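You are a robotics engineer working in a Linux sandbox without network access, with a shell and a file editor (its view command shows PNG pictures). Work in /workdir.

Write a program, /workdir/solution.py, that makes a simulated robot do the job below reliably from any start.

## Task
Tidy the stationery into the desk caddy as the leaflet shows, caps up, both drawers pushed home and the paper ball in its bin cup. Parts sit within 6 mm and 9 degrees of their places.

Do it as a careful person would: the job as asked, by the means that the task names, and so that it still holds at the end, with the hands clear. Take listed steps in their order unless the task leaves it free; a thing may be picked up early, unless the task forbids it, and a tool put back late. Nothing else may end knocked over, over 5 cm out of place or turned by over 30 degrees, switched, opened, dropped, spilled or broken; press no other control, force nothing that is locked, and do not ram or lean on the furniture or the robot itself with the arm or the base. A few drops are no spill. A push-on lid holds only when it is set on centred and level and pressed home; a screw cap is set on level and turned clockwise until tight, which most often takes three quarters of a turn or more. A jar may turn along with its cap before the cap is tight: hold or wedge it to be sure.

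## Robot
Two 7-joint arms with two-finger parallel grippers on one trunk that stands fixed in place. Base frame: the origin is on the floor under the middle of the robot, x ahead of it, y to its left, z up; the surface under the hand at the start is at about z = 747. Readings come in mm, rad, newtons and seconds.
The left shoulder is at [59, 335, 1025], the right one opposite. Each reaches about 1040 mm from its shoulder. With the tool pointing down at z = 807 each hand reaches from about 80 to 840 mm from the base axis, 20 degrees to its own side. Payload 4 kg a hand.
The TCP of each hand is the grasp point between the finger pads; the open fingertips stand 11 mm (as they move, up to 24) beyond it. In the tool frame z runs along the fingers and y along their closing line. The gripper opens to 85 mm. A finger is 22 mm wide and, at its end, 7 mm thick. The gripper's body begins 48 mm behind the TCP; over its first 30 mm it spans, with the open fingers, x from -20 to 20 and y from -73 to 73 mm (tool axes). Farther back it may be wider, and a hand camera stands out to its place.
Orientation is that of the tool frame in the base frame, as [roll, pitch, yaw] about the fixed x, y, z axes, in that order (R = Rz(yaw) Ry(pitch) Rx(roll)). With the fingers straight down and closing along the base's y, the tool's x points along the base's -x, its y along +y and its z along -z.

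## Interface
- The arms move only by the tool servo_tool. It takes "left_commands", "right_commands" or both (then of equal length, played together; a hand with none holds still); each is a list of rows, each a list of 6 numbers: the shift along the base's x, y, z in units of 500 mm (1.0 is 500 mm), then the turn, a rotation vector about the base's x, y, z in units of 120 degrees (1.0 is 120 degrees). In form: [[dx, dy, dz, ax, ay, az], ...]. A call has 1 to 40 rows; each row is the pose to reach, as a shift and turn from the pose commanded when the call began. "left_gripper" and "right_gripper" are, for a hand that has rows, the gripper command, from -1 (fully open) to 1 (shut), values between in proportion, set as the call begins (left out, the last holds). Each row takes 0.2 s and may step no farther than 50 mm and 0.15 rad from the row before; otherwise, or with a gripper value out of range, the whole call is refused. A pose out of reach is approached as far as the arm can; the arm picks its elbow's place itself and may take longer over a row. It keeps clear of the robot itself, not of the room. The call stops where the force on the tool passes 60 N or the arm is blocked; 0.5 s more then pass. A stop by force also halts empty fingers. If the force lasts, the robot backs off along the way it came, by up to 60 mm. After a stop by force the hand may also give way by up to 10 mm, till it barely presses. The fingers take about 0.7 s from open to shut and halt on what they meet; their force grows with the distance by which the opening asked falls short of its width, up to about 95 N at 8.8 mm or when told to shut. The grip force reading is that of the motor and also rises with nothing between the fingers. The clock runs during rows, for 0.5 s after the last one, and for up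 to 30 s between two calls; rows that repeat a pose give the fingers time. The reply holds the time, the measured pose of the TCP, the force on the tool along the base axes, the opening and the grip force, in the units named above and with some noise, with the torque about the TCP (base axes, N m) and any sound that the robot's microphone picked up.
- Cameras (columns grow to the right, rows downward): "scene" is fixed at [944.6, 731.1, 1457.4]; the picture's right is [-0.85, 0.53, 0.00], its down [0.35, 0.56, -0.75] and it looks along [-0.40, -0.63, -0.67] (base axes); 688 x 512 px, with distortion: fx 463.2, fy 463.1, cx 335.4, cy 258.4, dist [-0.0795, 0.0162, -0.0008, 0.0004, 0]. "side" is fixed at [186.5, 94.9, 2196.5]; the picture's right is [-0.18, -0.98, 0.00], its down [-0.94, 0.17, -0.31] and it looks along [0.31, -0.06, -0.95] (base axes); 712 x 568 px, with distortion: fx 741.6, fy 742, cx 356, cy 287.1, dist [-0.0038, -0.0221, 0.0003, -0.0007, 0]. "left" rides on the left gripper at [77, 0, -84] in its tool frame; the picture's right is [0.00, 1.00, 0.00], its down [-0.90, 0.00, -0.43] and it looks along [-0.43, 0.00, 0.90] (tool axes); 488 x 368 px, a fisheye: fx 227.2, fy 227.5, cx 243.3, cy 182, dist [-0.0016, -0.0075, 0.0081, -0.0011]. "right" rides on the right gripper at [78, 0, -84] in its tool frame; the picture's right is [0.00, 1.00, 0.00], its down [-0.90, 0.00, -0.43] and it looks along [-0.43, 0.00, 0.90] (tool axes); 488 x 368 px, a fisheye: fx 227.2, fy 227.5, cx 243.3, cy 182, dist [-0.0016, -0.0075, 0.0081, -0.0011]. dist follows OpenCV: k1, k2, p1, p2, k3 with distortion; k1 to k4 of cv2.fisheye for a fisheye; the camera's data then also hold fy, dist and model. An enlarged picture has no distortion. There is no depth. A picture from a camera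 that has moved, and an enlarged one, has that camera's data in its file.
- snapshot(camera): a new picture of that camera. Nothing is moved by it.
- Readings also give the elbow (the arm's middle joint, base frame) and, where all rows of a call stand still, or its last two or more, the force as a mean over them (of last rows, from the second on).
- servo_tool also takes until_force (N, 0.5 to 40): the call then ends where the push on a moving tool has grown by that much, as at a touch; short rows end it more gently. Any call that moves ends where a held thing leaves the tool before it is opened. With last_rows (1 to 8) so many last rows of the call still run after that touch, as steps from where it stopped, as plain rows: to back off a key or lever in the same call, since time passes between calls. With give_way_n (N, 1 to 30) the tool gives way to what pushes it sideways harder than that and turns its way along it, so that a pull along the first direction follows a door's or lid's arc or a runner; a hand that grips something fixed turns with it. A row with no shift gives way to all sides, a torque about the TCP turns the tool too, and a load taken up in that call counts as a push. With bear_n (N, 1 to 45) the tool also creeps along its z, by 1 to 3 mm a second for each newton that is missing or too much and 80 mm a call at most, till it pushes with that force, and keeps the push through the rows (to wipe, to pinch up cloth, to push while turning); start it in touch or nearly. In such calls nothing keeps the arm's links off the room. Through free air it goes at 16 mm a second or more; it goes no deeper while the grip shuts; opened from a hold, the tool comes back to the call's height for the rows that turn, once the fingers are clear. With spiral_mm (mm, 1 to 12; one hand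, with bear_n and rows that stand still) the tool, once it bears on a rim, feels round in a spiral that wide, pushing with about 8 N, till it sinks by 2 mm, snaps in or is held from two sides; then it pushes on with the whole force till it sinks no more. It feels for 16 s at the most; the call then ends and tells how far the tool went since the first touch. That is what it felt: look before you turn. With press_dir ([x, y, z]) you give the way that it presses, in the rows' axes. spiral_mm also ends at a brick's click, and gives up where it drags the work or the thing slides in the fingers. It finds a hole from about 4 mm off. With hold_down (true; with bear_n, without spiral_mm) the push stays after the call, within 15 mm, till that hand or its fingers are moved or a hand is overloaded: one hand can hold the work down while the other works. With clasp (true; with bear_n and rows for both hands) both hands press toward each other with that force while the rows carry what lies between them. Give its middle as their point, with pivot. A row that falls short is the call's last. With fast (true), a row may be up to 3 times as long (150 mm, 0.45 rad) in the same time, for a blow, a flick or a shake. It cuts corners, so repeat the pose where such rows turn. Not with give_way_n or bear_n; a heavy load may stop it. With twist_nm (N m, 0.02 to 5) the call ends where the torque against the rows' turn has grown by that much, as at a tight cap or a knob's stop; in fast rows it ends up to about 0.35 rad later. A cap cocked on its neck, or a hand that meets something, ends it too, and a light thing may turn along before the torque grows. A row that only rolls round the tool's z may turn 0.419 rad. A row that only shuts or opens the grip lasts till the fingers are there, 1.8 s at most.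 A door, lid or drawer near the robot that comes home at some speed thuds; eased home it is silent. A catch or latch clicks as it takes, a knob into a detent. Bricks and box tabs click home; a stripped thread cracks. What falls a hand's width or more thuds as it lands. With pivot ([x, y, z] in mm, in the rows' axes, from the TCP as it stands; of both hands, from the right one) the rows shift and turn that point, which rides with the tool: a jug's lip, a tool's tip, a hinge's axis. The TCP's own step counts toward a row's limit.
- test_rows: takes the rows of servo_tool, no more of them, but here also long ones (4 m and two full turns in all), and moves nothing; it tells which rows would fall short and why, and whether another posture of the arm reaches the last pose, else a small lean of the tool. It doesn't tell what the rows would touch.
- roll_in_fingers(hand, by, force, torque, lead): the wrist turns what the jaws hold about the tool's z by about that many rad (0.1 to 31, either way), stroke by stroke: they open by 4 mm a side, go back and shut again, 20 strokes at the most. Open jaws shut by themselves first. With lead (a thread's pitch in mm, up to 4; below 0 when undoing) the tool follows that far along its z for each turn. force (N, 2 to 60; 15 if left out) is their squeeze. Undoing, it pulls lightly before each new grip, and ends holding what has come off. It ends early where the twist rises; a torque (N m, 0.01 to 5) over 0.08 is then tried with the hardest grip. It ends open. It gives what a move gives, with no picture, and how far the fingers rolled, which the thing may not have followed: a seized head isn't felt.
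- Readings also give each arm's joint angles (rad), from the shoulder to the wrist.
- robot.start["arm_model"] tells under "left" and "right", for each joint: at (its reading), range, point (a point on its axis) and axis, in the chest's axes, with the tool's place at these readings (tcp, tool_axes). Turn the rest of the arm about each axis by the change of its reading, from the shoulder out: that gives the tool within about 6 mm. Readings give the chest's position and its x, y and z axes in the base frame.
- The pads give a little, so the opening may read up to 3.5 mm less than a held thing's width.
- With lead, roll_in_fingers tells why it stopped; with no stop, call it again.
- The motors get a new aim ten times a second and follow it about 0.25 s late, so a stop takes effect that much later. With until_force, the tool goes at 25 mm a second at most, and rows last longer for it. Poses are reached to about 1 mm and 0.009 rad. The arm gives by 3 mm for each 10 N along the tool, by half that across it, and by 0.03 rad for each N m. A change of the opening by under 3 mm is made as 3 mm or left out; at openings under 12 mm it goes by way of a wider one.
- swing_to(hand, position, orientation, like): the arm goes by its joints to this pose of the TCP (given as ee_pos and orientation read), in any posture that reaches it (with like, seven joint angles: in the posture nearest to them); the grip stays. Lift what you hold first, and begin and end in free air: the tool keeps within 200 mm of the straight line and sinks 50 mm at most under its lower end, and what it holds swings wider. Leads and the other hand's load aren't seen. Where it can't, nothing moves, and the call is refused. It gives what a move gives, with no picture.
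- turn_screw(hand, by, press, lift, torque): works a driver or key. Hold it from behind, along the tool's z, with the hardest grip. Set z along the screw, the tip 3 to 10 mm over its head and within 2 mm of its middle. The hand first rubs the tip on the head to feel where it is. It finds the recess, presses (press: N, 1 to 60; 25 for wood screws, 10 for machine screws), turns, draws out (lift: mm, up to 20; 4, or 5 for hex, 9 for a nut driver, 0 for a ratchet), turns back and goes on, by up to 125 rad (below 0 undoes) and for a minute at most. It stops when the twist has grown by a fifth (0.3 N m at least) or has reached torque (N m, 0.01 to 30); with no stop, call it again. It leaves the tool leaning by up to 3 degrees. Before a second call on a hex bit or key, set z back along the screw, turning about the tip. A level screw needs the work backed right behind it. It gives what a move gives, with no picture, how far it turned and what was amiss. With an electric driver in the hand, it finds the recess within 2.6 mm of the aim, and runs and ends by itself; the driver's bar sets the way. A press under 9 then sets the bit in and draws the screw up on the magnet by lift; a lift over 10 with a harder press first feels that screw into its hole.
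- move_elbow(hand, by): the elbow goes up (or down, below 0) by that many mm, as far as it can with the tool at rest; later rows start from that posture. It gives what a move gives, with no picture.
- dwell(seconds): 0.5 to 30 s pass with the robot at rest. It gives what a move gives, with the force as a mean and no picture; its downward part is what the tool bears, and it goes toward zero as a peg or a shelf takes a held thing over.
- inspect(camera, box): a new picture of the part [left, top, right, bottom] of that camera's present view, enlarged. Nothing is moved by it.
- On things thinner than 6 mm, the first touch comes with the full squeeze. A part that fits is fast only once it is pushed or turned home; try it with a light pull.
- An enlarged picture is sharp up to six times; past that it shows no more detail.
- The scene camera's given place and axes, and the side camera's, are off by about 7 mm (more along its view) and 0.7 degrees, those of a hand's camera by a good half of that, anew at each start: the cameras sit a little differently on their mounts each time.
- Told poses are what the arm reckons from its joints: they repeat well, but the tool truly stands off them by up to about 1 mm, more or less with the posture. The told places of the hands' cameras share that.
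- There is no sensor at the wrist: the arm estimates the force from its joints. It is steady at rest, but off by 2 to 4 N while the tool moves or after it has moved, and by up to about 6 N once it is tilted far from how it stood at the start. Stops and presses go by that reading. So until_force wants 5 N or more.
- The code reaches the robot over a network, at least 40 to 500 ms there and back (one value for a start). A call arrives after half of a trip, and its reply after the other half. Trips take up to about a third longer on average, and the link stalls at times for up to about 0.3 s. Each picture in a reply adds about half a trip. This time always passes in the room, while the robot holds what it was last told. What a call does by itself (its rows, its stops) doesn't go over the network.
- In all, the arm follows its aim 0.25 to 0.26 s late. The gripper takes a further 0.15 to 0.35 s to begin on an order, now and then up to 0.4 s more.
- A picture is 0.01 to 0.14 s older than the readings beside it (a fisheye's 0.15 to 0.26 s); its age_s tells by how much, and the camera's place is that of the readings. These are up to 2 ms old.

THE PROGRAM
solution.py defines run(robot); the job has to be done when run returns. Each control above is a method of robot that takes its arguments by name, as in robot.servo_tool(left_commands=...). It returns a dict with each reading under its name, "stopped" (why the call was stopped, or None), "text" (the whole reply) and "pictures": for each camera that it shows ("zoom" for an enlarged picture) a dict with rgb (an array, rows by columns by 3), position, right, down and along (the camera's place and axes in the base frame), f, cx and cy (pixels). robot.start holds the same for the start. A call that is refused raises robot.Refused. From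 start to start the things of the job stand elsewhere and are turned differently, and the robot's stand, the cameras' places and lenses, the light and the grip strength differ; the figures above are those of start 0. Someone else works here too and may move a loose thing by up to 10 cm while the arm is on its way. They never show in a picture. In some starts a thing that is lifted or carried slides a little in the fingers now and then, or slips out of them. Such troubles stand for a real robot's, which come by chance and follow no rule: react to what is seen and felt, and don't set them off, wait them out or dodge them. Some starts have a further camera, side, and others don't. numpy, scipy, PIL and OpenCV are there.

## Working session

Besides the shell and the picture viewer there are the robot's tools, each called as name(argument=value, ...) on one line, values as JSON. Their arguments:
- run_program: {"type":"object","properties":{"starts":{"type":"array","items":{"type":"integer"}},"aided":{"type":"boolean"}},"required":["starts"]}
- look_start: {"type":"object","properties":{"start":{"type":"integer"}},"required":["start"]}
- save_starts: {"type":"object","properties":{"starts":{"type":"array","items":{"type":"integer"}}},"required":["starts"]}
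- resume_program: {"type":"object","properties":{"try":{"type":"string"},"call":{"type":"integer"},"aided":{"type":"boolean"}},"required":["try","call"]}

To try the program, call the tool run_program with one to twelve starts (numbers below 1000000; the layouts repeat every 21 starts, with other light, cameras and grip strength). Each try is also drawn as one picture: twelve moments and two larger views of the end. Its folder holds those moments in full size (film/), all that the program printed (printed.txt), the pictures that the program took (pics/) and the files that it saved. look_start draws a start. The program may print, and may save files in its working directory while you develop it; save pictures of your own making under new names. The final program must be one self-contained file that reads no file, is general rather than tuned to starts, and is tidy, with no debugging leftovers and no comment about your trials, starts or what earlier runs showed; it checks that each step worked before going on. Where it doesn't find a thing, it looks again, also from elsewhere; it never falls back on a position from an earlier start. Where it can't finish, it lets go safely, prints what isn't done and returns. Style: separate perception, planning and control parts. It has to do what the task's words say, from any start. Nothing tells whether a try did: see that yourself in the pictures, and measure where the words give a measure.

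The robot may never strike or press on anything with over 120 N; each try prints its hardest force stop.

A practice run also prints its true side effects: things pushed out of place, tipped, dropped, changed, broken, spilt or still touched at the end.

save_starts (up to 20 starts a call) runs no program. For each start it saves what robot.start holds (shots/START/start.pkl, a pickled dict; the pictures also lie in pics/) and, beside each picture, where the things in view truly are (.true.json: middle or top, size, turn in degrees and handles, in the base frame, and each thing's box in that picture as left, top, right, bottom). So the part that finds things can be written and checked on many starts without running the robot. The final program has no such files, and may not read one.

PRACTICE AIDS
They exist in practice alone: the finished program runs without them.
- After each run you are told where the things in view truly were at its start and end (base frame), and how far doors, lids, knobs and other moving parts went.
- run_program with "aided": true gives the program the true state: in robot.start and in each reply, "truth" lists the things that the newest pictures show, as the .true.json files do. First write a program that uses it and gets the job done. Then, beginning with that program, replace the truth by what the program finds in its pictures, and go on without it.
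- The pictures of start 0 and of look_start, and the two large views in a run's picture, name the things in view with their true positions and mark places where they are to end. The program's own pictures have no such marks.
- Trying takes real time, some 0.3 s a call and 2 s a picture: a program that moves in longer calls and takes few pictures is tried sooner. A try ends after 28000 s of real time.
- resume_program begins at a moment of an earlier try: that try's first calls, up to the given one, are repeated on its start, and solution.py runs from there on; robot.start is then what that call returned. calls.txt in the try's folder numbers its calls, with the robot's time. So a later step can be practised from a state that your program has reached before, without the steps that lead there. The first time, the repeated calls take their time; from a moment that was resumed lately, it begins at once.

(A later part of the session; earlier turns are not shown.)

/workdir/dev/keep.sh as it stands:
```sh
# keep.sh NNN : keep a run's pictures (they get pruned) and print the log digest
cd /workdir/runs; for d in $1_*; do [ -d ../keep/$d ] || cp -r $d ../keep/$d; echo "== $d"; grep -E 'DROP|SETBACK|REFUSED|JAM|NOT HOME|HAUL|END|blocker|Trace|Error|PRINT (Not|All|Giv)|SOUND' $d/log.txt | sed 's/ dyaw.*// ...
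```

run_program(starts=[178,183,184,185], aided=true)

```text
start 178: the program ran to its end; ended at 2564 s after 1353 calls; force stops 0; side effects: none; picture: runs/048_start178/film.png
truly, at the start (base frame, mm): desk caddy middle [730.0, -57.0, 807.0], turned 31.0 degrees; pocket punch middle [547.0, 263.0, 776.0], turned -10.0 degrees; pocket stapler middle [633.0, 459.0, 773.0], turned -72.0 degrees; memo block middle [865.0, -257.0, 795.0], turned -53.0 degrees; paste stick middle [552.0, -245.0, 806.0], turned 98.0 degrees; correction fluid middle [750.0, 190.0, 795.0], turned -24.0 degrees; board marker middle [680.0, -302.0, 768.0], turned -87.0 degrees; board marker middle [787.0, -351.0, 768.0], turned 101.0 degrees; sticky tape middle [483.0, 29.0, 766.0], turned 178.0 degrees; staple box middle [698.0, 293.0, 768.0], turned 100.0 degrees; clip drawer middle [635.0, 136.0, 776.0], turned -44.0 degrees; clip drawer middle [487.0, -163.0, 776.0], turned -6.0 degrees; paper ball middle [678.0, -239.0, 775.0], turned -48.0 degrees
truly, at the end (base frame, mm): desk caddy middle [729.0, -54.0, 807.0], turned 31.0 degrees; pocket punch middle [618.0, -67.0, 815.0], turned -87.0 degrees; pocket stapler middle [624.0, -109.0, 812.0], turned -87.0 degrees; memo block middle [681.0, -26.0, 801.0], turned 31.0 degrees; paste stick middle [730.0, 2.0, 812.0], turned -178.0 degrees; correction fluid middle [651.0, -155.0, 801.0], turned -62.0 degrees; board marker middle [782.0, -76.0, 829.0], turned 88.0 degrees; board marker middle [756.0, -37.0, 829.0], turned -106.0 degrees; sticky tape middle [679.0, -110.0, 811.0], turned 157.0 degrees; staple box middle [731.0, -79.0, 813.0], turned 31.0 degrees; clip drawer middle [683.0, -118.0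, 781.0], turned 32.0 degrees; clip drawer middle [735.0, -86.0, 781.0], turned 31.0 degrees; paper ball middle [777.0, 7.0, 779.0], turned -86.0 degrees
truly, parts that move: end desk cable flap turns from 0 (shut) to 95 (open) degrees: -0 at the start, -0 to -0 on the way, -0 at the end

start 183: the program ran to its end; ended at 3829 s after 2019 calls; force stops 0; side effects: none; picture: runs/048_start183/film.png
truly, at the start (base frame, mm): desk caddy middle [663.0, -113.0, 806.0], turned 4.0 degrees; pocket punch middle [612.0, 67.0, 776.0], turned 78.0 degrees; pocket stapler middle [406.0, 254.0, 773.0], turned -42.0 degrees; memo block middle [725.0, -500.0, 794.0], turned 37.0 degrees; paste stick middle [698.0, -381.0, 804.0], turned 79.0 degrees; correction fluid middle [572.0, 307.0, 794.0], turned -114.0 degrees; board marker middle [464.0, -404.0, 768.0], turned -117.0 degrees; board marker middle [608.0, -499.0, 768.0], turned 119.0 degrees; sticky tape middle [461.0, 128.0, 766.0], turned -105.0 degrees; staple box middle [658.0, 298.0, 768.0], turned -117.0 degrees; clip drawer middle [422.0, -24.0, 776.0], turned -102.0 degrees; clip drawer middle [556.0, -271.0, 776.0], turned -94.0 degrees; paper ball middle [702.0, -286.0, 775.0], turned -90.0 degrees
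truly, at the end (base frame, mm): desk caddy middle [610.0, 7.0, 806.0], turned 5.0 degrees; pocket punch middle [512.0, 43.0, 813.0], turned -123.0 degrees; pocket stapler middle [497.0, 4.0, 810.0], turned -123.0 degrees; memo block middle [580.0, 50.0, 800.0], turned 5.0 degrees; paste stick middle [633.0, 54.0, 810.0], turned 83.0 degrees; correction fluid middle [503.0, -44.0, 799.0], turned -36.0 degrees; board marker middle [464.0, -404.0, 768.0], turned -117.0 degrees; board marker middle [641.0, 11.0, 826.0], turned -168.0 degrees; sticky tape middle [544.0, -19.0, 809.0], turned -98.0 degrees; staple box middle [599.0, -14.0, 811.0], turned -175.0 degrees; clip drawer middle [544.0, -28.0, 781.0], turned 5.0 degrees; clip drawer middle [601.0, -22.0, 781.0], turned 6.0 degrees; paper ball middle [699.0, 50.0, 778.0], turned -90.0 degrees
truly, parts that move: end desk cable flap turns from 0 (shut) to 95 (open) degrees: 16.3 at the start, 16.3 to 16.3 on the way, 16.3 at the end

start 184: the program ran to its end; ended at 2792 s after 1681 calls; force stops 0; side effects: none; picture: runs/048_start184/film.png
truly, at the start (base frame, mm): desk caddy middle [770.0, -100.0, 803.0], turned -163.0 degrees; pocket punch middle [431.0, 232.0, 772.0], turned -90.0 degrees; pocket stapler middle [712.0, 290.0, 769.0], turned 130.0 degrees; memo block middle [433.0, -13.0, 791.0], turned 125.0 degrees; paste stick middle [756.0, -278.0, 801.0], turned -102.0 degrees; correction fluid middle [580.0, -64.0, 790.0], turned -111.0 degrees; board marker middle [524.0, -346.0, 764.0], turned -96.0 degrees; board marker middle [636.0, -410.0, 764.0], turned 84.0 degrees; sticky tape middle [684.0, 446.0, 762.0], turned -7.0 degrees; staple box middle [532.0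, 323.0, 764.0], turned -99.0 degrees; clip drawer middle [593.0, 133.0, 771.0], turned 20.0 degrees; clip drawer middle [542.0, -158.0, 771.0], turned -59.0 degrees; paper ball middle [677.0, -283.0, 770.0], turned -113.0 degrees
truly, at the end (base frame, mm): desk caddy middle [633.0, -189.0, 802.0], turned -165.0 degrees; pocket punch middle [738.0, -208.0, 810.0], turned 83.0 degrees; pocket stapler middle [745.0, -168.0, 807.0], turned 83.0 degrees; memo block middle [672.0, -226.0, 796.0], turned 15.0 degrees; paste stick middle [616.0, -242.0, 807.0], turned -127.0 degrees; correction fluid middle [733.0, -118.0, 796.0], turned -143.0 degrees; board marker middle [590.0, -154.0, 823.0], turned -154.0 degrees; board marker middle [601.0, -197.0, 823.0], turned -154.0 degrees; sticky tape middle [694.0, -151.0, 806.0], turned -66.0 degrees; staple box middle [638.0, -166.0, 808.0], turned -165.0 degrees; clip drawer middle [694.0, -142.0, 777.0], turned -165.0 degrees; clip drawer middle [638.0, -158.0, 777.0], turned -165.0 degrees; paper ball middle [559.0, -232.0, 775.0], turned 25.0 degrees
truly, parts that move: end desk cable flap turns from 0 (shut) to 95 (open) degrees: -0 at the start, -0 to -0 on the way, -0 at the end

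start 185: the program ran to its end; ended at 3830 s after 1824 calls; force stops 0; side effects: none; picture: runs/048_start185/film.png
truly, at the start (base frame, mm): desk caddy middle [749.0, -211.0, 796.0], turned -101.0 degrees; pocket punch middle [848.0, 262.0, 765.0], turned -66.0 degrees; pocket stapler middle [672.0, 271.0, 762.0], turned -133.0 degrees; memo block middle [613.0, -167.0, 784.0], turned -69.0 degrees; paste stick middle [743.0, -419.0, 795.0], turned 6.0 degrees; correction fluid middle [536.0, -170.0, 783.0], turned -165.0 degrees; board marker middle [691.0, -479.0, 757.0], turned -95.0 degrees; board marker middle [553.0, -526.0, 757.0], turned 61.0 degrees; sticky tape middle [787.0, -14.0, 755.0], turned -86.0 degrees; staple box middle [647.0, -63.0, 757.0], turned -52.0 degrees; clip drawer middle [658.0, 53.0, 764.0], turned -30.0 degrees; clip drawer middle [872.0, -360.0, 764.0], turned 4.0 degrees; paper ball middle [662.0, -396.0, 763.0], turned -59.0 degrees
truly, at the end (base frame, mm): desk caddy middle [687.0, -193.0, 796.0], turned -103.0 degrees; pocket punch middle [758.0, -107.0, 803.0], turned 153.0 degrees; pocket stapler middle [724.0, -81.0, 800.0], turned 153.0 degrees; memo block middle [741.0, -177.0, 790.0], turned -104.0 degrees; paste stick middle [726.0, -232.0, 800.0], turned 125.0 degrees; correction fluid middle [672.0, -69.0, 789.0], turned 133.0 degrees; board marker middle [691.0, -479.0, 757.0], turned -95.0 degrees; board marker middle [548.0, -230.0, 755.0], turned -142.0 degrees; sticky tape middle [683.0, -120.0, 799.0], turned -135.0 degrees; staple box middle [670.0, -176.0, 801.0], turned 77.0 degrees; clip drawer middle [675.0, -115.0, 770.0], turned 77.0 degrees; clip drawer middle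 [661.0, -174.0, 770.0], turned -103.0 degrees; paper ball middle [691.0, -299.0, 767.0], turned -41.0 degrees
truly, parts that move: end desk cable flap turns from 0 (shut) to 95 (open) degrees: -0 at the start, -0 to -0 on the way, -0 at the end
```

```bash
cd /workdir && ls runs | tail -8 && sh dev/keep.sh 048 60 2>&1 | cut -c1-220 | tail -150
```

```text
047_start179
047_start180
047_start181
047_start182
048_start178
048_start183
048_start184
048_start185
1067   2028 SETBACK paper ball the paper ball slipped out of the fingers | err [ -1.1   -1.84 -11.25]
1143   2165 DROP orange marker 3
1146   2168 SETBACK orange marker the orange marker slipped out of the fingers | err [ -2.33  -0.74 -10.04]
1200   2281    SOUND heard thud
1202   2284 SETBACK green marker the green marker slipped out of the fingers | err [213.79  32.19  95.34]
1235   2353    SOUND heard thud
1237   2355 SETBACK green marker the green marker slipped out of the fingers | err [-140.85   -1.09   82.36]
1289   2439 DROP green marker -6
1292   2442 SETBACK green marker the green marker slipped out of the fingers | err [-1.36 -0.94 -8.9 ]
1353   2564 PRINT All parts are in the caddy.
1353   2564 END 671 MB rt 2192 cpu 436
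== 048_start183
 136    295 blocker black drawer | err [ 0.44 -0.18 -0.77]
 193    418 SETBACK grey drawer the grey drawer slipped out of the fingers | err [ 181.54 -226.58   -0.35]
 256    522 DROP grey drawer 3
 259    526 SETBACK grey drawer the grey drawer slipped out of the fingers | err [-1.1   9.87  0.  ]
 372    703 blocker paper ball | err [-1.32 -0.89 -1.52]
 425    814 DROP black drawer 14
 428    818 SETBACK black drawer the black drawer slipped out of the fingers | err [  64.04 -100.45   -0.49]
 566   1051 DROP staple box 3
 569   1055 SETBACK staple box the staple box slipped out of the fingers | err [  0.74   1.08 -13.45]
 622   1159 DROP tape 14
 625   1162 SETBACK tape the tape slipped out of the fingers | err [ 136.27 -266.01   21.78]
 695   1289 DROP punch -7
 698   1293 SETBACK punch the punch slipped out of the fingers | err [ -0.18  -0.46 -10.26]
 765   1449 DROP memo block 3
 768   1453 SETBACK memo block the memo block slipped out of the fingers | err [  1.2   -0.27 -71.25]
 819   1548 DROP paste stick 3
 822   1552 SETBACK paste stick the paste stick slipped out of the fingers | err [  2.43  -0.2  -57.35]
 952   1789 NOT HOME paste stick [ -0.7   2.1 179.1] | err [-1.85  0.4  -0.46]
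 952   1789 SETBACK paste stick the paste stick isn't home | err [-1.85  0.4  -0.46]
1072   2008 SETBACK correction fluid the correction fluid slipped out of the fingers | err [  48.66 -338.87   66.13]
1211   2296 SETBACK correction fluid the correction fluid isn't where it was | err [ 1.95 -5.08 -0.32]
1236   2342 REFUSED it found no way there; nothing moved right [620.0966366463654, -79.59842063751034, 933.2947734619165] [-0.04  0.58 -0.29  1.96  1.
1255   2375 DROP correction fluid 2
1258   2379 SETBACK correction fluid the correction fluid slipped out of the fingers | err [  1.01  -1.39 -12.46]
1361   2598 DROP stapler -7
1364   2602 SETBACK stapler the stapler slipped out of the fingers | err [ -0.47  -0.49 -10.24]
1423   2716 DROP paper ball -7
1426   2720 SETBACK paper ball the paper ball slipped out of the fingers | err [  0.97  -0.32 -11.71]
1579   2993 SETBACK paper ball the paper ball isn't to be seen | err [ 10.97 -10.32  82.29]
1642   3112 HAUL caddy [-40.  60.   0.   0.   0.   0.] | err [ 0.68 -0.69 -1.26]
1675   3178 HAULED caddy [ 5.41 -8.74  0.06 -0.01  0.13  4.92] | err [ 0.79  0.11 -1.3 ]
1687   3201 SETBACK paper ball no way to move the paper ball | err [-172.26 -114.44   33.25]
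1704   3235 HAUL caddy [-20.  60.   0.   0.   0.   0.] | err [ 0.91  0.23 -0.97]
1729   3282 HAULED caddy [ 0.27  8.3   0.14  0.27  0.11 -3.9 ] | err [-0.39  0.52 -0.89]
1918   3626 SETBACK paper ball no way to move the paper ball | err [ 0.21  0.49 -3.8 ]
1946   3677 REFUSED it found no way there; nothing moved right [726.7116249667683, -238.82712413864215, 904.9872073392326] [-0.24  0.73 -0.58  1.73 -1
1949   3682 SETBACK orange marker the orange marker slipped out of the fingers | err [118.45 135.01  37.1 ]
2008   3807 DROP orange marker -7
2011   3810 SETBACK orange marker the orange marker slipped out of the fingers | err [  0.22  -2.01 -10.45]
2011   3810 PRINT Giving up: too many setbacks
2017   3829 PRINT Not done: orange marker, green marker
2017   3829 END 918 MB rt 3048 cpu 423
== 048_start184
 150    307 HAUL caddy [-140.  -80.    0.    0.    0.    0.] | err [-0.87  0.04 -0.37]
 150    307 blocker black drawer | err [-0.03  0.7   0.21]
 184    366 blocker correction fluid | err [-0.78  1.17 -0.11]
 243    469 HAULED caddy [ 1.33 -4.99 -0.73  0.24  0.48 -1.68] | err [-0.48  0.05  0.19]
 295    541 DROP grey drawer -48
 298    545 SETBACK grey drawer the grey drawer slipped out of the fingers | err [ 10.62 -38.72  -1.23]
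 421    778 DROP black drawer -7
 424    782 SETBACK black drawer the black drawer slipped out of the fingers | err [ 2.55 -9.21 -1.19]
 724   1242 DROP punch -7
 727   1245 SETBACK punch the punch slipped out of the fingers | err [ -0.69  -0.93 -10.55]
 786   1362 DROP memo block 3
 789   1366 SETBACK memo block the memo block slipped out of the fingers | err [  1.46   0.94 -72.66]
 858   1484 DROP paste stick -7
 861   1487 SETBACK paste stick the paste stick slipped out of the fingers | err [  0.14   0.29 -10.92]
 907   1568 REFUSED it found no way there; nothing moved right [617.7317734012646, 21.266412733497873, 862.7638345125965] [-0.01  0.85 -0.53  1.77  1.
 983   1681 NOT HOME paste stick [  0.5   1.1 179.3] | err [ 0.34 -0.22 -0.35]
 983   1681 SETBACK paste stick the paste stick isn't home | err [ 0.34 -0.22 -0.35]
1010   1730 REFUSED it found no way there; nothing moved right [617.16205003663, 19.83413023826074, 867.4889325942581] [-0.04  0.85 -0.55  1.78  1.4  
1132   1916 DROP correction fluid -40
1135   1920 SETBACK correction fluid the correction fluid slipped out of the fingers | err [  0.72  -0.03 -31.92]
1177   2014 SETBACK stapler the stapler isn't where it was | err [ -8.1  -93.6   -0.54]
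1254   2148 DROP stapler 2
1257   2152 SETBACK stapler the stapler slipped out of the fingers | err [  0.25  -1.66 -73.03]
1312   2259 DROP paper ball 3
1315   2262 SETBACK paper ball the paper ball slipped out of the fingers | err [ -1.95  -0.05 -11.68]
1369   2340 HAUL caddy [-80. 120.   0.   0.   0.   0.] | err [-1.19 -0.49  0.03]
1369   2340 blocker paper ball | err [-0.52  0.45 -4.32]
1373   2344 SETBACK paper ball no way to move the paper ball | err [-0.77  0.54 -4.73]
1382   2351 HAUL caddy [-80. 120.   0.   0.   0.   0.] | err [-1.15 -0.53  0.11]
1382   2351 blocker paper ball | err [-0.54  0.4  -4.91]
1386   2356 SETBACK paper ball no way to move the paper ball | err [-0.66  0.54 -5.1 ]
1395   2363 HAUL caddy [-80. 120.   0.   0.   0.   0.] | err [-1.17 -0.69  0.11]
1395   2363 blocker paper ball | err [-0.85  0.62 -5.46]
1399   2366 SETBACK paper ball no way to move the paper ball | err [-0.71  0.69 -5.65]
1413   2385 HAUL caddy [-80. 120.   0.   0.   0.   0.] | err [-1.15 -0.68  0.19]
1413   2385 blocker paper ball | err [-0.42  1.23 -5.49]
1420   2396 SETBACK paper ball no way to move the paper ball | err [-0.73  0.92 -5.16]
1466   2462 DROP orange marker -41
1469   2465 SETBACK orange marker the orange marker slipped out of the fingers | err [  1.16  -0.26 -33.6 ]
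1535   2574 DROP green marker -7
1538   2577 SETBACK green marker the green marker slipped out of the fingers | err [  1.2   -1.57 -10.16]
1603   2682 HAUL caddy [-80. 120.   0.   0.   0.   0.] | err [-1.09 -0.67 -0.03]
1603   2682 blocker paper ball | err [-0.47  0.7  -5.33]
1607   2687 SETBACK paper ball no way to move the paper ball | err [-0.69  0.8  -5.58]
1615   2694 HAUL caddy [-80. 120.   0.   0.   0.   0.] | err [-1.27 -0.69 -0.14]
1615   2694 blocker paper ball | err [-0.88  0.66 -5.9 ]
1619   2699 SETBACK paper ball no way to move the paper ball | err [-0.46  0.77 -6.05]
1627   2706 HAUL caddy [-80. 120.   0.   0.   0.   0.] | err [-1.32 -0.86 -0.13]
1627   2706 blocker paper ball | err [-0.97  0.72 -6.48]
1631   2711 SETBACK paper ball no way to move the paper ball | err [-0.57  0.88 -3.79]
1679   2791 PRINT All parts are in the caddy.
1679   2791 END 603 MB rt 2516 cpu 458
== 048_start185
 132    319 blocker staple box | err [-1.55 -1.48  1.82]
 167    406 blocker memo block | err [-2.22 -0.51  2.01]
 265    630 DROP grey drawer -7
 268    635 SETBACK grey drawer the grey drawer slipped out of the fingers | err [ 8.36 -1.43  2.64]
 307    714 REFUSED it found no way there; nothing moved left [652.9608315058192, -124.96149398402679, 872.9059841071337] [ 0.5   0.83 -0.18  1.54 -1.
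 441    987 DROP black drawer 14
 444    992 SETBACK black drawer the black drawer slipped out of the fingers | err [-120.07  -34.08    2.6 ]
 569   1232 DROP staple box 3
 572   1237 SETBACK staple box the staple box slipped out of the fingers | err [ -0.26  -3.96 -10.82]
 724   1560 DROP punch 2
 727   1565 SETBACK punch the punch slipped out of the fingers | err [-0.62  0.91 -9.71]
 816   1775 REFUSED it found no way there; nothing moved left [645.5799489862684, 236.6844798022214, 1232.762127348712] [ 1.31  0.85  1.1   1.64  1.29
 825   1795 DROP memo block 3
 828   1800 SETBACK memo block the memo block slipped out of the fingers | err [ -0.42  -4.18 -72.41]
 869   1901 SETBACK memo block the memo block slipped out of the fingers | err [-209.89  103.64  -60.2 ]
 985   2130 DROP paste stick 3
 988   2135 SETBACK paste stick the paste stick slipped out of the fingers | err [ -0.82  -0.77 -39.49]
1032   2229 REFUSED it found no way there; nothing moved right [778.9167401463847, -42.21175253689205, 973.7508498740858] [ 0.09  0.77 -0.5   1.53 -1.
1147   2463 NOT HOME paste stick [ -1.3   3.2 177. ] | err [-3.32  1.81  1.32]
1147   2463 SETBACK paste stick the paste stick isn't home | err [-3.32  1.81  1.32]
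1166   2503 REFUSED it found no way there; nothing moved right [846.6978416712034, -112.60774428309117, 1219.8342048431496] [ 0.07  0.61 -0.51  1.3  -
1306   2779 DROP correction fluid -42
1309   2784 SETBACK correction fluid the correction fluid slipped out of the fingers | err [ -2.09  -0.97 -33.34]
1402   2989 DROP stapler -7
1405   2994 SETBACK stapler the stapler slipped out of the fingers | err [-3.04  0.75 -8.75]
1508   3198 SETBACK paper ball the paper ball slipped out of the fingers | err [-0.11  0.17 23.51]
1556   3289 DROP paper ball 2
1557   3290    SOUND heard thud
1559   3293 SETBACK paper ball the paper ball slipped out of the fingers | err [  0.27  -0.86 -11.71]
1685   3541 HAUL caddy [-60.  20.   0.   0.   0.   0.] | err [-0.6  -0.82  0.64]
1712   3592 HAULED caddy [14.19 -5.86  0.52  0.12  0.08 -7.94] | err [-1.06 -1.04  1.09]
1719   3607 SETBACK paper ball no way to move the paper ball | err [290.76 113.79  -0.98]
1733   3636 HAUL caddy [-23.27   3.09   0.     0.     0.     9.95] | err [-1.24  0.11  1.26]
1756   3678 HAULED caddy [ 2.96  0.83  0.09  0.06  0.11 -2.54] | err [-1.15 -0.68  1.32]
1765   3698 SETBACK paper ball no way to move the paper ball | err [275.16 110.94  -1.87]
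1780   3731 HAUL caddy [0. 0. 0. 0. 0. 0.] | err [-1.41 -1.19  1.63]
1780   3731 SETBACK paper ball the caddy stands well, but a part can't be got into it | err [276.41 110.64  -1.83]
1810   3806 DROP orange marker 14
1813   3810 SETBACK orange marker the orange marker slipped out of the fingers | err [-12.52 253.7  121.98]
1813   3810 PRINT Giving up: too many setbacks
1820   3830 PRINT Not done: paper ball, orange marker, green marker
1820   3830 END 822 MB rt 3047 cpu 338
```

```bash
cd /workdir && wc -l src/*.py && cat dev/x_bay.py
```

```text
    19 src/00_head.py
   152 src/10_geometry.py
   134 src/20_shape.py
   481 src/22_kit.py
   364 src/30_fit.py
   210 src/32_search.py
   146 src/40_arm.py
    88 src/42_grips.py
   330 src/44_plan.py
   118 src/46_route.py
   291 src/60_hands.py
   328 src/70_scout.py
   310 src/80_job.py
  2971 total
# practice only: let go of parts while they are being led in, to try the recovery
_R = dict(rng=None, dropped=set(), at={})
Tidier.TRIES, Tidier.ROUNDS, Tidier.PATIENCE = 5, 2, 3800.0
_old_move = Mover._move
def _drop_move(self, move, side, *a):
    stopped = _old_move(self, move, side, *a)
    if _R['rng'] is None: _R['rng'] = np.random.default_rng(int(_D['start']['pictures']['left']['rgb'].sum()))
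    if self.holds(side):
        part = self.hold.part
        at = _R['at'].setdefault(part, _R['rng'].choice([18, 5, -4, -25]))
        out, beside, angle = self.desk.offset(part)
        if beside < 4 and out - part.kind.depth * part.scale < at and part not in _R['dropped']:
            _R['dropped'].add(part)
            log('DROP', part.kind.name, round(out - part.kind.depth * part.scale))
            self.hands.grip(side, self.hold.width + 8)
            self.check_hold()
    return stopped
Mover._move = _drop_move
```

```bash
cd /workdir && awk '$1>=195 && $1<=400' runs/048_start185/log.txt | grep -av ' swing\| glance\|search' | cut -c1-230 | head -150
```

```text
 195    476 held memo block 0.8 [ 0.12  0.58 -0.37  0.43  0.12 -0.27] False | err [ 0.51 -1.36  1.69] dyaw 180 tilt 0
 195    476 plan memo block 1.1 r0/w35@[ 560. -440.  810.] rt 431
 207    509 held memo block 0.83 [-19.88 -32.25  32.19 -77.03  43.99   0.64] False | err [-1.77  0.06  1.17] dyaw -179 tilt 1
 207    509 plan memo block 1.4 r1/w35@[ 558. -438.  814.] rt 463
 220    543 held memo block 0.87 [-1.93  0.84  1.06  0.15  0.11 -0.45] False | err [-2.05 -0.49  1.52] dyaw 155 tilt 0
 221    547    line  r 11 [  1.89  -0.87 -42.01] [ 559.8 -439.3  816.7] F [1.2, -1.0, -2.3] w 34.7 19.8  
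 222    549    line  r 5 [ 0.   -0.01 -4.48] [ 559.8 -439.5  812.6] F [1.2, -1.9, -0.8] w 34.7 20.2  
 223    551    line  r 1 [0. 0. 0.] [ 559.7 -439.5  812.3] F [0.2, -1.4, -0.2] w 45.2 0.0 44.6 
 224    553    line  r 7 [-1.15 -0.13 54.93] [ 558.  -439.5  867.4] F [0.4, -2.9, -1.2] w 45.2 0.1  
 224    553 plan grey drawer 1.0 r15/w55@[642.  25. 773.] > r15/w55@[ 662. -122.  780.]out40 rt 504
 225    555    line  r 1 [0. 0. 0.] [ 559.1 -439.   867.4] F [0.5, -3.1, -1.9] w 65.1 0.0 64.6 
 234    578    line  r 14 [  6.86  11.91 -53.2 ] [642.2  24.6 773.6] F [-0.2, -1.1, -1.2] w 65.1 0.0  
 235    579    line  r 1 [0. 0. 0.] [641.9  24.4 773.8] F [0.1, -1.6, -0.1] w 55.8 25.7 52.6 
 236    581 squeeze  grey drawer 1.2 2 25.4 
 237    583    line  r 5 [-0.27 -0.01 45.37] [642.   24.6 819.6] F [-0.1, -1.7, -1.4] w 55.8 26.6  
 239    584 held grey drawer 0.76 [-0.17 -0.03 -0.76 -0.18  0.03  0.18] False | err [-0.54 -1.54  1.01] dyaw -1 tilt 0
 239    584 plan grey drawer 0.5 r15/w55@[ 662. -122.  781.]out40 rt 527
 243    598    line  r 15 [ -0.06   0.08 -70.09] [ 594.9 -109.7  780.3] F [0.9, -1.7, -0.2] w 55.8 26.0  
 252    612 held grey drawer 0.79 [ 0.55 -0.6   1.48  0.39 -0.23 -0.11] 0.75 | err [-2.14 -0.27  1.35] dyaw 0 tilt 1
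 253    615    line  r 1 [-0.71  0.92 -1.17] [ 594.5 -108.7  779.5] F [1.0, -1.2, -0.3] w 55.8 25.5  
 258    616 held grey drawer 0.79 [-0.32  0.11 -0.31 -0.02 -0.02  0.04] 0.75 | err [-1.89 -0.24  2.18] dyaw 0 tilt 0
 258    616 miss  13.9 [-67.06  12.74  -0.22  -0.1   -0.2    0.11] 
 259    622    line  r 3 [10.92 -2.1   0.39] [ 605.  -110.9  779. ] F [-0.1, -2.5, 0.3] w 55.8 25.8  
 264    623 held grey drawer 0.79 [ 0.    0.06  0.42 -0.08 -0.07  0.1 ] 0.76 | err [-1.42 -0.41  2.1 ] dyaw 0 tilt 0
 264    623 miss  3.2 [-56.6   10.54  -0.34  -0.19  -0.29   0.14] 
 265    630    line  r 7 [ 9.99 -1.81 -0.04] [ 614.8 -112.   779.7] F [0.1, -2.6, 0.1] w 55.8 26.0  
 265    630 DROP grey drawer -7
 266    631    line  r 1 [0. 0. 0.] [ 614.7 -112.   779.8] F [0.2, -1.7, 0.3] w 62.4 0.1 62.6 
 268    635    line  r 1 [0. 0. 0.] [ 614.8 -112.   779.9] F [-0.3, -2.1, 0.3] w 65.5 0.0 64.6 
 268    635 SETBACK grey drawer the grey drawer slipped out of the fingers | err [ 8.36 -1.43  2.64] dyaw 0 tilt 0
 268    635 PRINT Setback: the grey drawer slipped out of the fingers
 269    638    line  r 8 [ -0.26   0.42 110.28] [ 614.3 -112.1  890.7] F [0.9, -1.3, 0.9] w 65.5 0.1  
 284    664 examine grey drawer False [(0.46), (0.38), (0.38), (0.35), (0.35), (0.34)] 180 | err [-1.67  0.1   1.58] dyaw -179 tilt 4
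 286    664 examine grey drawer True [(0.5)] 180 | err [-1.53 -0.08  1.89] dyaw -180 tilt 4
 286    664 belied  grey drawer 0.48 0.38 
 289    664 plan grey drawer 5.0 l45/w55@[ 649. -119.  782.] > l45/w55@[560.  13. 798.] > r60/w55@[560. -17. 831.] > r30/w55@[ 664. -123.  789.]out40 rt 622
 290    674    line  l 1 [0. 0. 0.] [606.   -1.4 863.3] F [0.2, -0.1, 1.8] w 65.1 0.1 64.6 
 298    698    line  l 3 [ -0.09   0.12 -10.08] [ 610.4 -111.4  820.9] F [0.2, -0.7, 0.8] w 65.1 0.1  
 301    705    line  l 14 [ 36.71  -9.83 -38.65] [ 647.1 -121.5  781.7] F [-2.3, 0.2, 0.5] w 65.1 0.0  
 302    706    line  l 1 [0. 0. 0.] [ 647.6 -121.3  782.6] F [-0.4, 1.2, 1.5] w 55.8 20.7 52.6 
 303    708 squeeze  grey drawer 1.2 2 21.2 
 304    710    line  l 7 [ 0.15 -0.24 60.6 ] [ 647.1 -121.   842.7] F [-2.8, -0.6, 0.5] w 55.8 21.1  
 306    712 held grey drawer 0.85 [-2.39 -0.26 -3.39 -1.35 -6.55  0.09] False | err [-3.9  -1.56 -1.11] dyaw 179 tilt 4
 306    712 plan grey drawer 4.6 l52/w55@[560.  16. 796.] > r60/w55@[560. -17. 831.] > r30/w55@[ 664. -123.  789.]out40 rt 653
 307    714    line  l 1 [-0.34  0.29  9.67] [ 646.6 -121.   851.8] F [-0.1, 0.8, 1.0] w 55.8 21.1  
 307    714 REFUSED it found no way there; nothing moved left [652.9608315058192, -124.96149398402679, 872.9059841071337] [ 0.5   0.83 -0.18  1.54 -1.35  0.    0.46] {'left': ([ 0.6 ,  0.94, -0.42,  1.44, -1.57, -0.71,  1.32]), 'r
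 320    740 held grey drawer 0.61 [-0.08  2.51 -2.38 -2.96  0.03 -0.01] False | err [-0.69 -0.57  2.69] dyaw -180 tilt 93
 321    744    line  l 10 [ -0.03  -2.21 -38.85] [559.6  14.2 802.2] F [1.9, -0.8, 1.7] w 55.8 21.3  
 322    746    line  l 5 [ 0.01 -0.09 -4.49] [559.7  13.7 798.9] F [0.7, -0.8, 4.0] w 55.8 21.2  
 323    747    line  l 1 [0. 0. 0.] [559.6  13.9 797.9] F [2.2, -1.4, 1.4] w 64.4 0.1 64.6 
 324    750    line  l 7 [-0.03 41.57 35.92] [559.   55.5 834.5] F [3.0, -0.3, 2.2] w 64.4 0.0  
 324    750 plan grey drawer 1.4 r60/w55@[560. -17. 832.] > r30/w55@[ 664. -123.  789.]out40 rt 692
 325    751    line  r 1 [0. 0. 0.] [539.2 -56.  995.1] F [2.2, -1.1, 0.9] w 65.5 0.1 64.6 
 326    753    line  l 2 [-0.53  0.17 19.66] [558.9  56.2 853.1] F [-0.1, -0.1, 0.9] w 64.4 0.0  
 335    776    line  r 14 [  1.75  45.6  -28.64] [560.7 -18.8 831.2] F [-1.0, 0.6, -4.0] w 65.5 0.0  
 336    778    line  r 1 [0. 0. 0.] [560.9 -19.2 831.6] F [-0.9, 0.7, -3.8] w 55.8 21.2 52.6 
 337    779 squeeze  grey drawer 1.2 2 21.0 
 338    781    line  r 5 [-0.19 -0.26 45.65] [560.8 -19.4 877. ] F [-0.6, 1.8, -4.5] w 55.8 20.8  
 340    783 held grey drawer 0.57 [ 0.3   1.15 -1.49 -0.2   0.17  0.26] False | err [ 0.63 -2.35 -0.67] dyaw -180 tilt 90
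 340    783 plan grey drawer 0.6 r30/w55@[ 662. -123.  791.]out40 rt 715
 345    800    line  r 15 [ -0.08   0.06 -70.08] [ 594.2 -110.   790.6] F [1.5, -1.3, 1.6] w 55.8 20.8  
 354    814 held grey drawer 0.63 [-1.76 -0.63  1.05 -0.25  0.2   0.04] 0.73 | err [-1.39  0.5   2.33] dyaw -180 tilt 180
 354    814 plan grey drawer 0.6 r30/w55@[ 672. -120.  790.]out40 rt 749
 355    818    line  r 2 [-0.3   0.09 20.24] [ 594.2 -110.2  810.8] F [0.0, -1.7, 1.0] w 55.8 21.1  
 360    832    line  r 14 [ -0.09   0.   -69.93] [ 604.7 -104.   789.9] F [1.3, -2.4, 1.5] w 55.8 20.9  
 368    842 held grey drawer 0.64 [ 0.82 -0.36 -0.4   0.01  0.08  0.04] 0.74 | err [-1.13  0.21  2.41] dyaw -180 tilt 180
 369    846    line  r 1 [-0.13  1.19  0.45] [ 605.4 -103.3  791. ] F [1.5, -2.7, 1.1] w 55.8 21.0  
 374    847 held grey drawer 0.65 [-0.44  0.53 -0.28 -0.07  0.07  0.  ] 0.74 | err [-0.84  0.49  2.23] dyaw -180 tilt 180
 374    847 miss  14.0 [-66.56  15.55   0.6   -0.3   -0.03   0.17] 
 375    853    line  r 3 [10.94 -2.94 -0.04] [ 616.4 -106.1  790.6] F [1.5, -2.7, -0.1] w 55.8 20.9  
 380    854 held grey drawer 0.65 [ 0.01  0.21  0.04 -0.13 -0.11  0.02] 0.74 | err [-1.01  0.85  1.66] dyaw 180 tilt 179
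 380    854 miss  2.9 [-55.91  12.78   0.04   0.     0.16  -0.25] 
 381    861    line  r 7 [ 9.82 -2.3   0.01] [ 626.3 -108.4  790.8] F [-0.3, -2.2, 1.5] w 55.8 21.1  
 386    862 held grey drawer 0.62 [-0.43  0.02 -0.03 -0.15  0.17  0.05] 0.71 | err [-1.47  0.62  1.86] dyaw 180 tilt 179
 386    862 miss  -6.7 [-46.54  10.61   0.18  -0.15   0.27  -0.18] 
 386    862 entered  -6.7 
 387    870    line  r 11 [42.68 -9.89 -0.16] [ 668.2 -118.4  790.4] F [1.0, -0.7, 0.7] w 55.8 21.1  
 388    872    line  r 5 [ 4.55 -0.98  0.02] [ 673.4 -119.2  790.8] F [1.7, -2.1, 0.2] w 55.8 21.0  
 393    873 held grey drawer 0.58 [ 0.25 -0.31 -0.09  0.14 -0.9   0.08] 0.73 | err [-1.27  0.53  1.94] dyaw 180 tilt 179
 393    873 miss  -55.2 [ 0.73 -0.24  0.28  0.29 -1.02 -0.2 ] 
 394    880    line  r 1 [0. 0. 0.] [ 673.1 -119.2  790.7] F [1.4, -2.5, 0.4] w 64.4 0.0 64.6 
 395    882    line  r 7 [-27.17   5.29  47.72] [ 646.2 -114.3  838.8] F [0.7, -1.0, 1.1] w 64.4 0.1  
 396    884    line  r 1 [0. 0. 0.] [ 646.2 -114.1  837.9] F [0.8, -0.9, 1.1] w 0.0 59.3 0.0 
```

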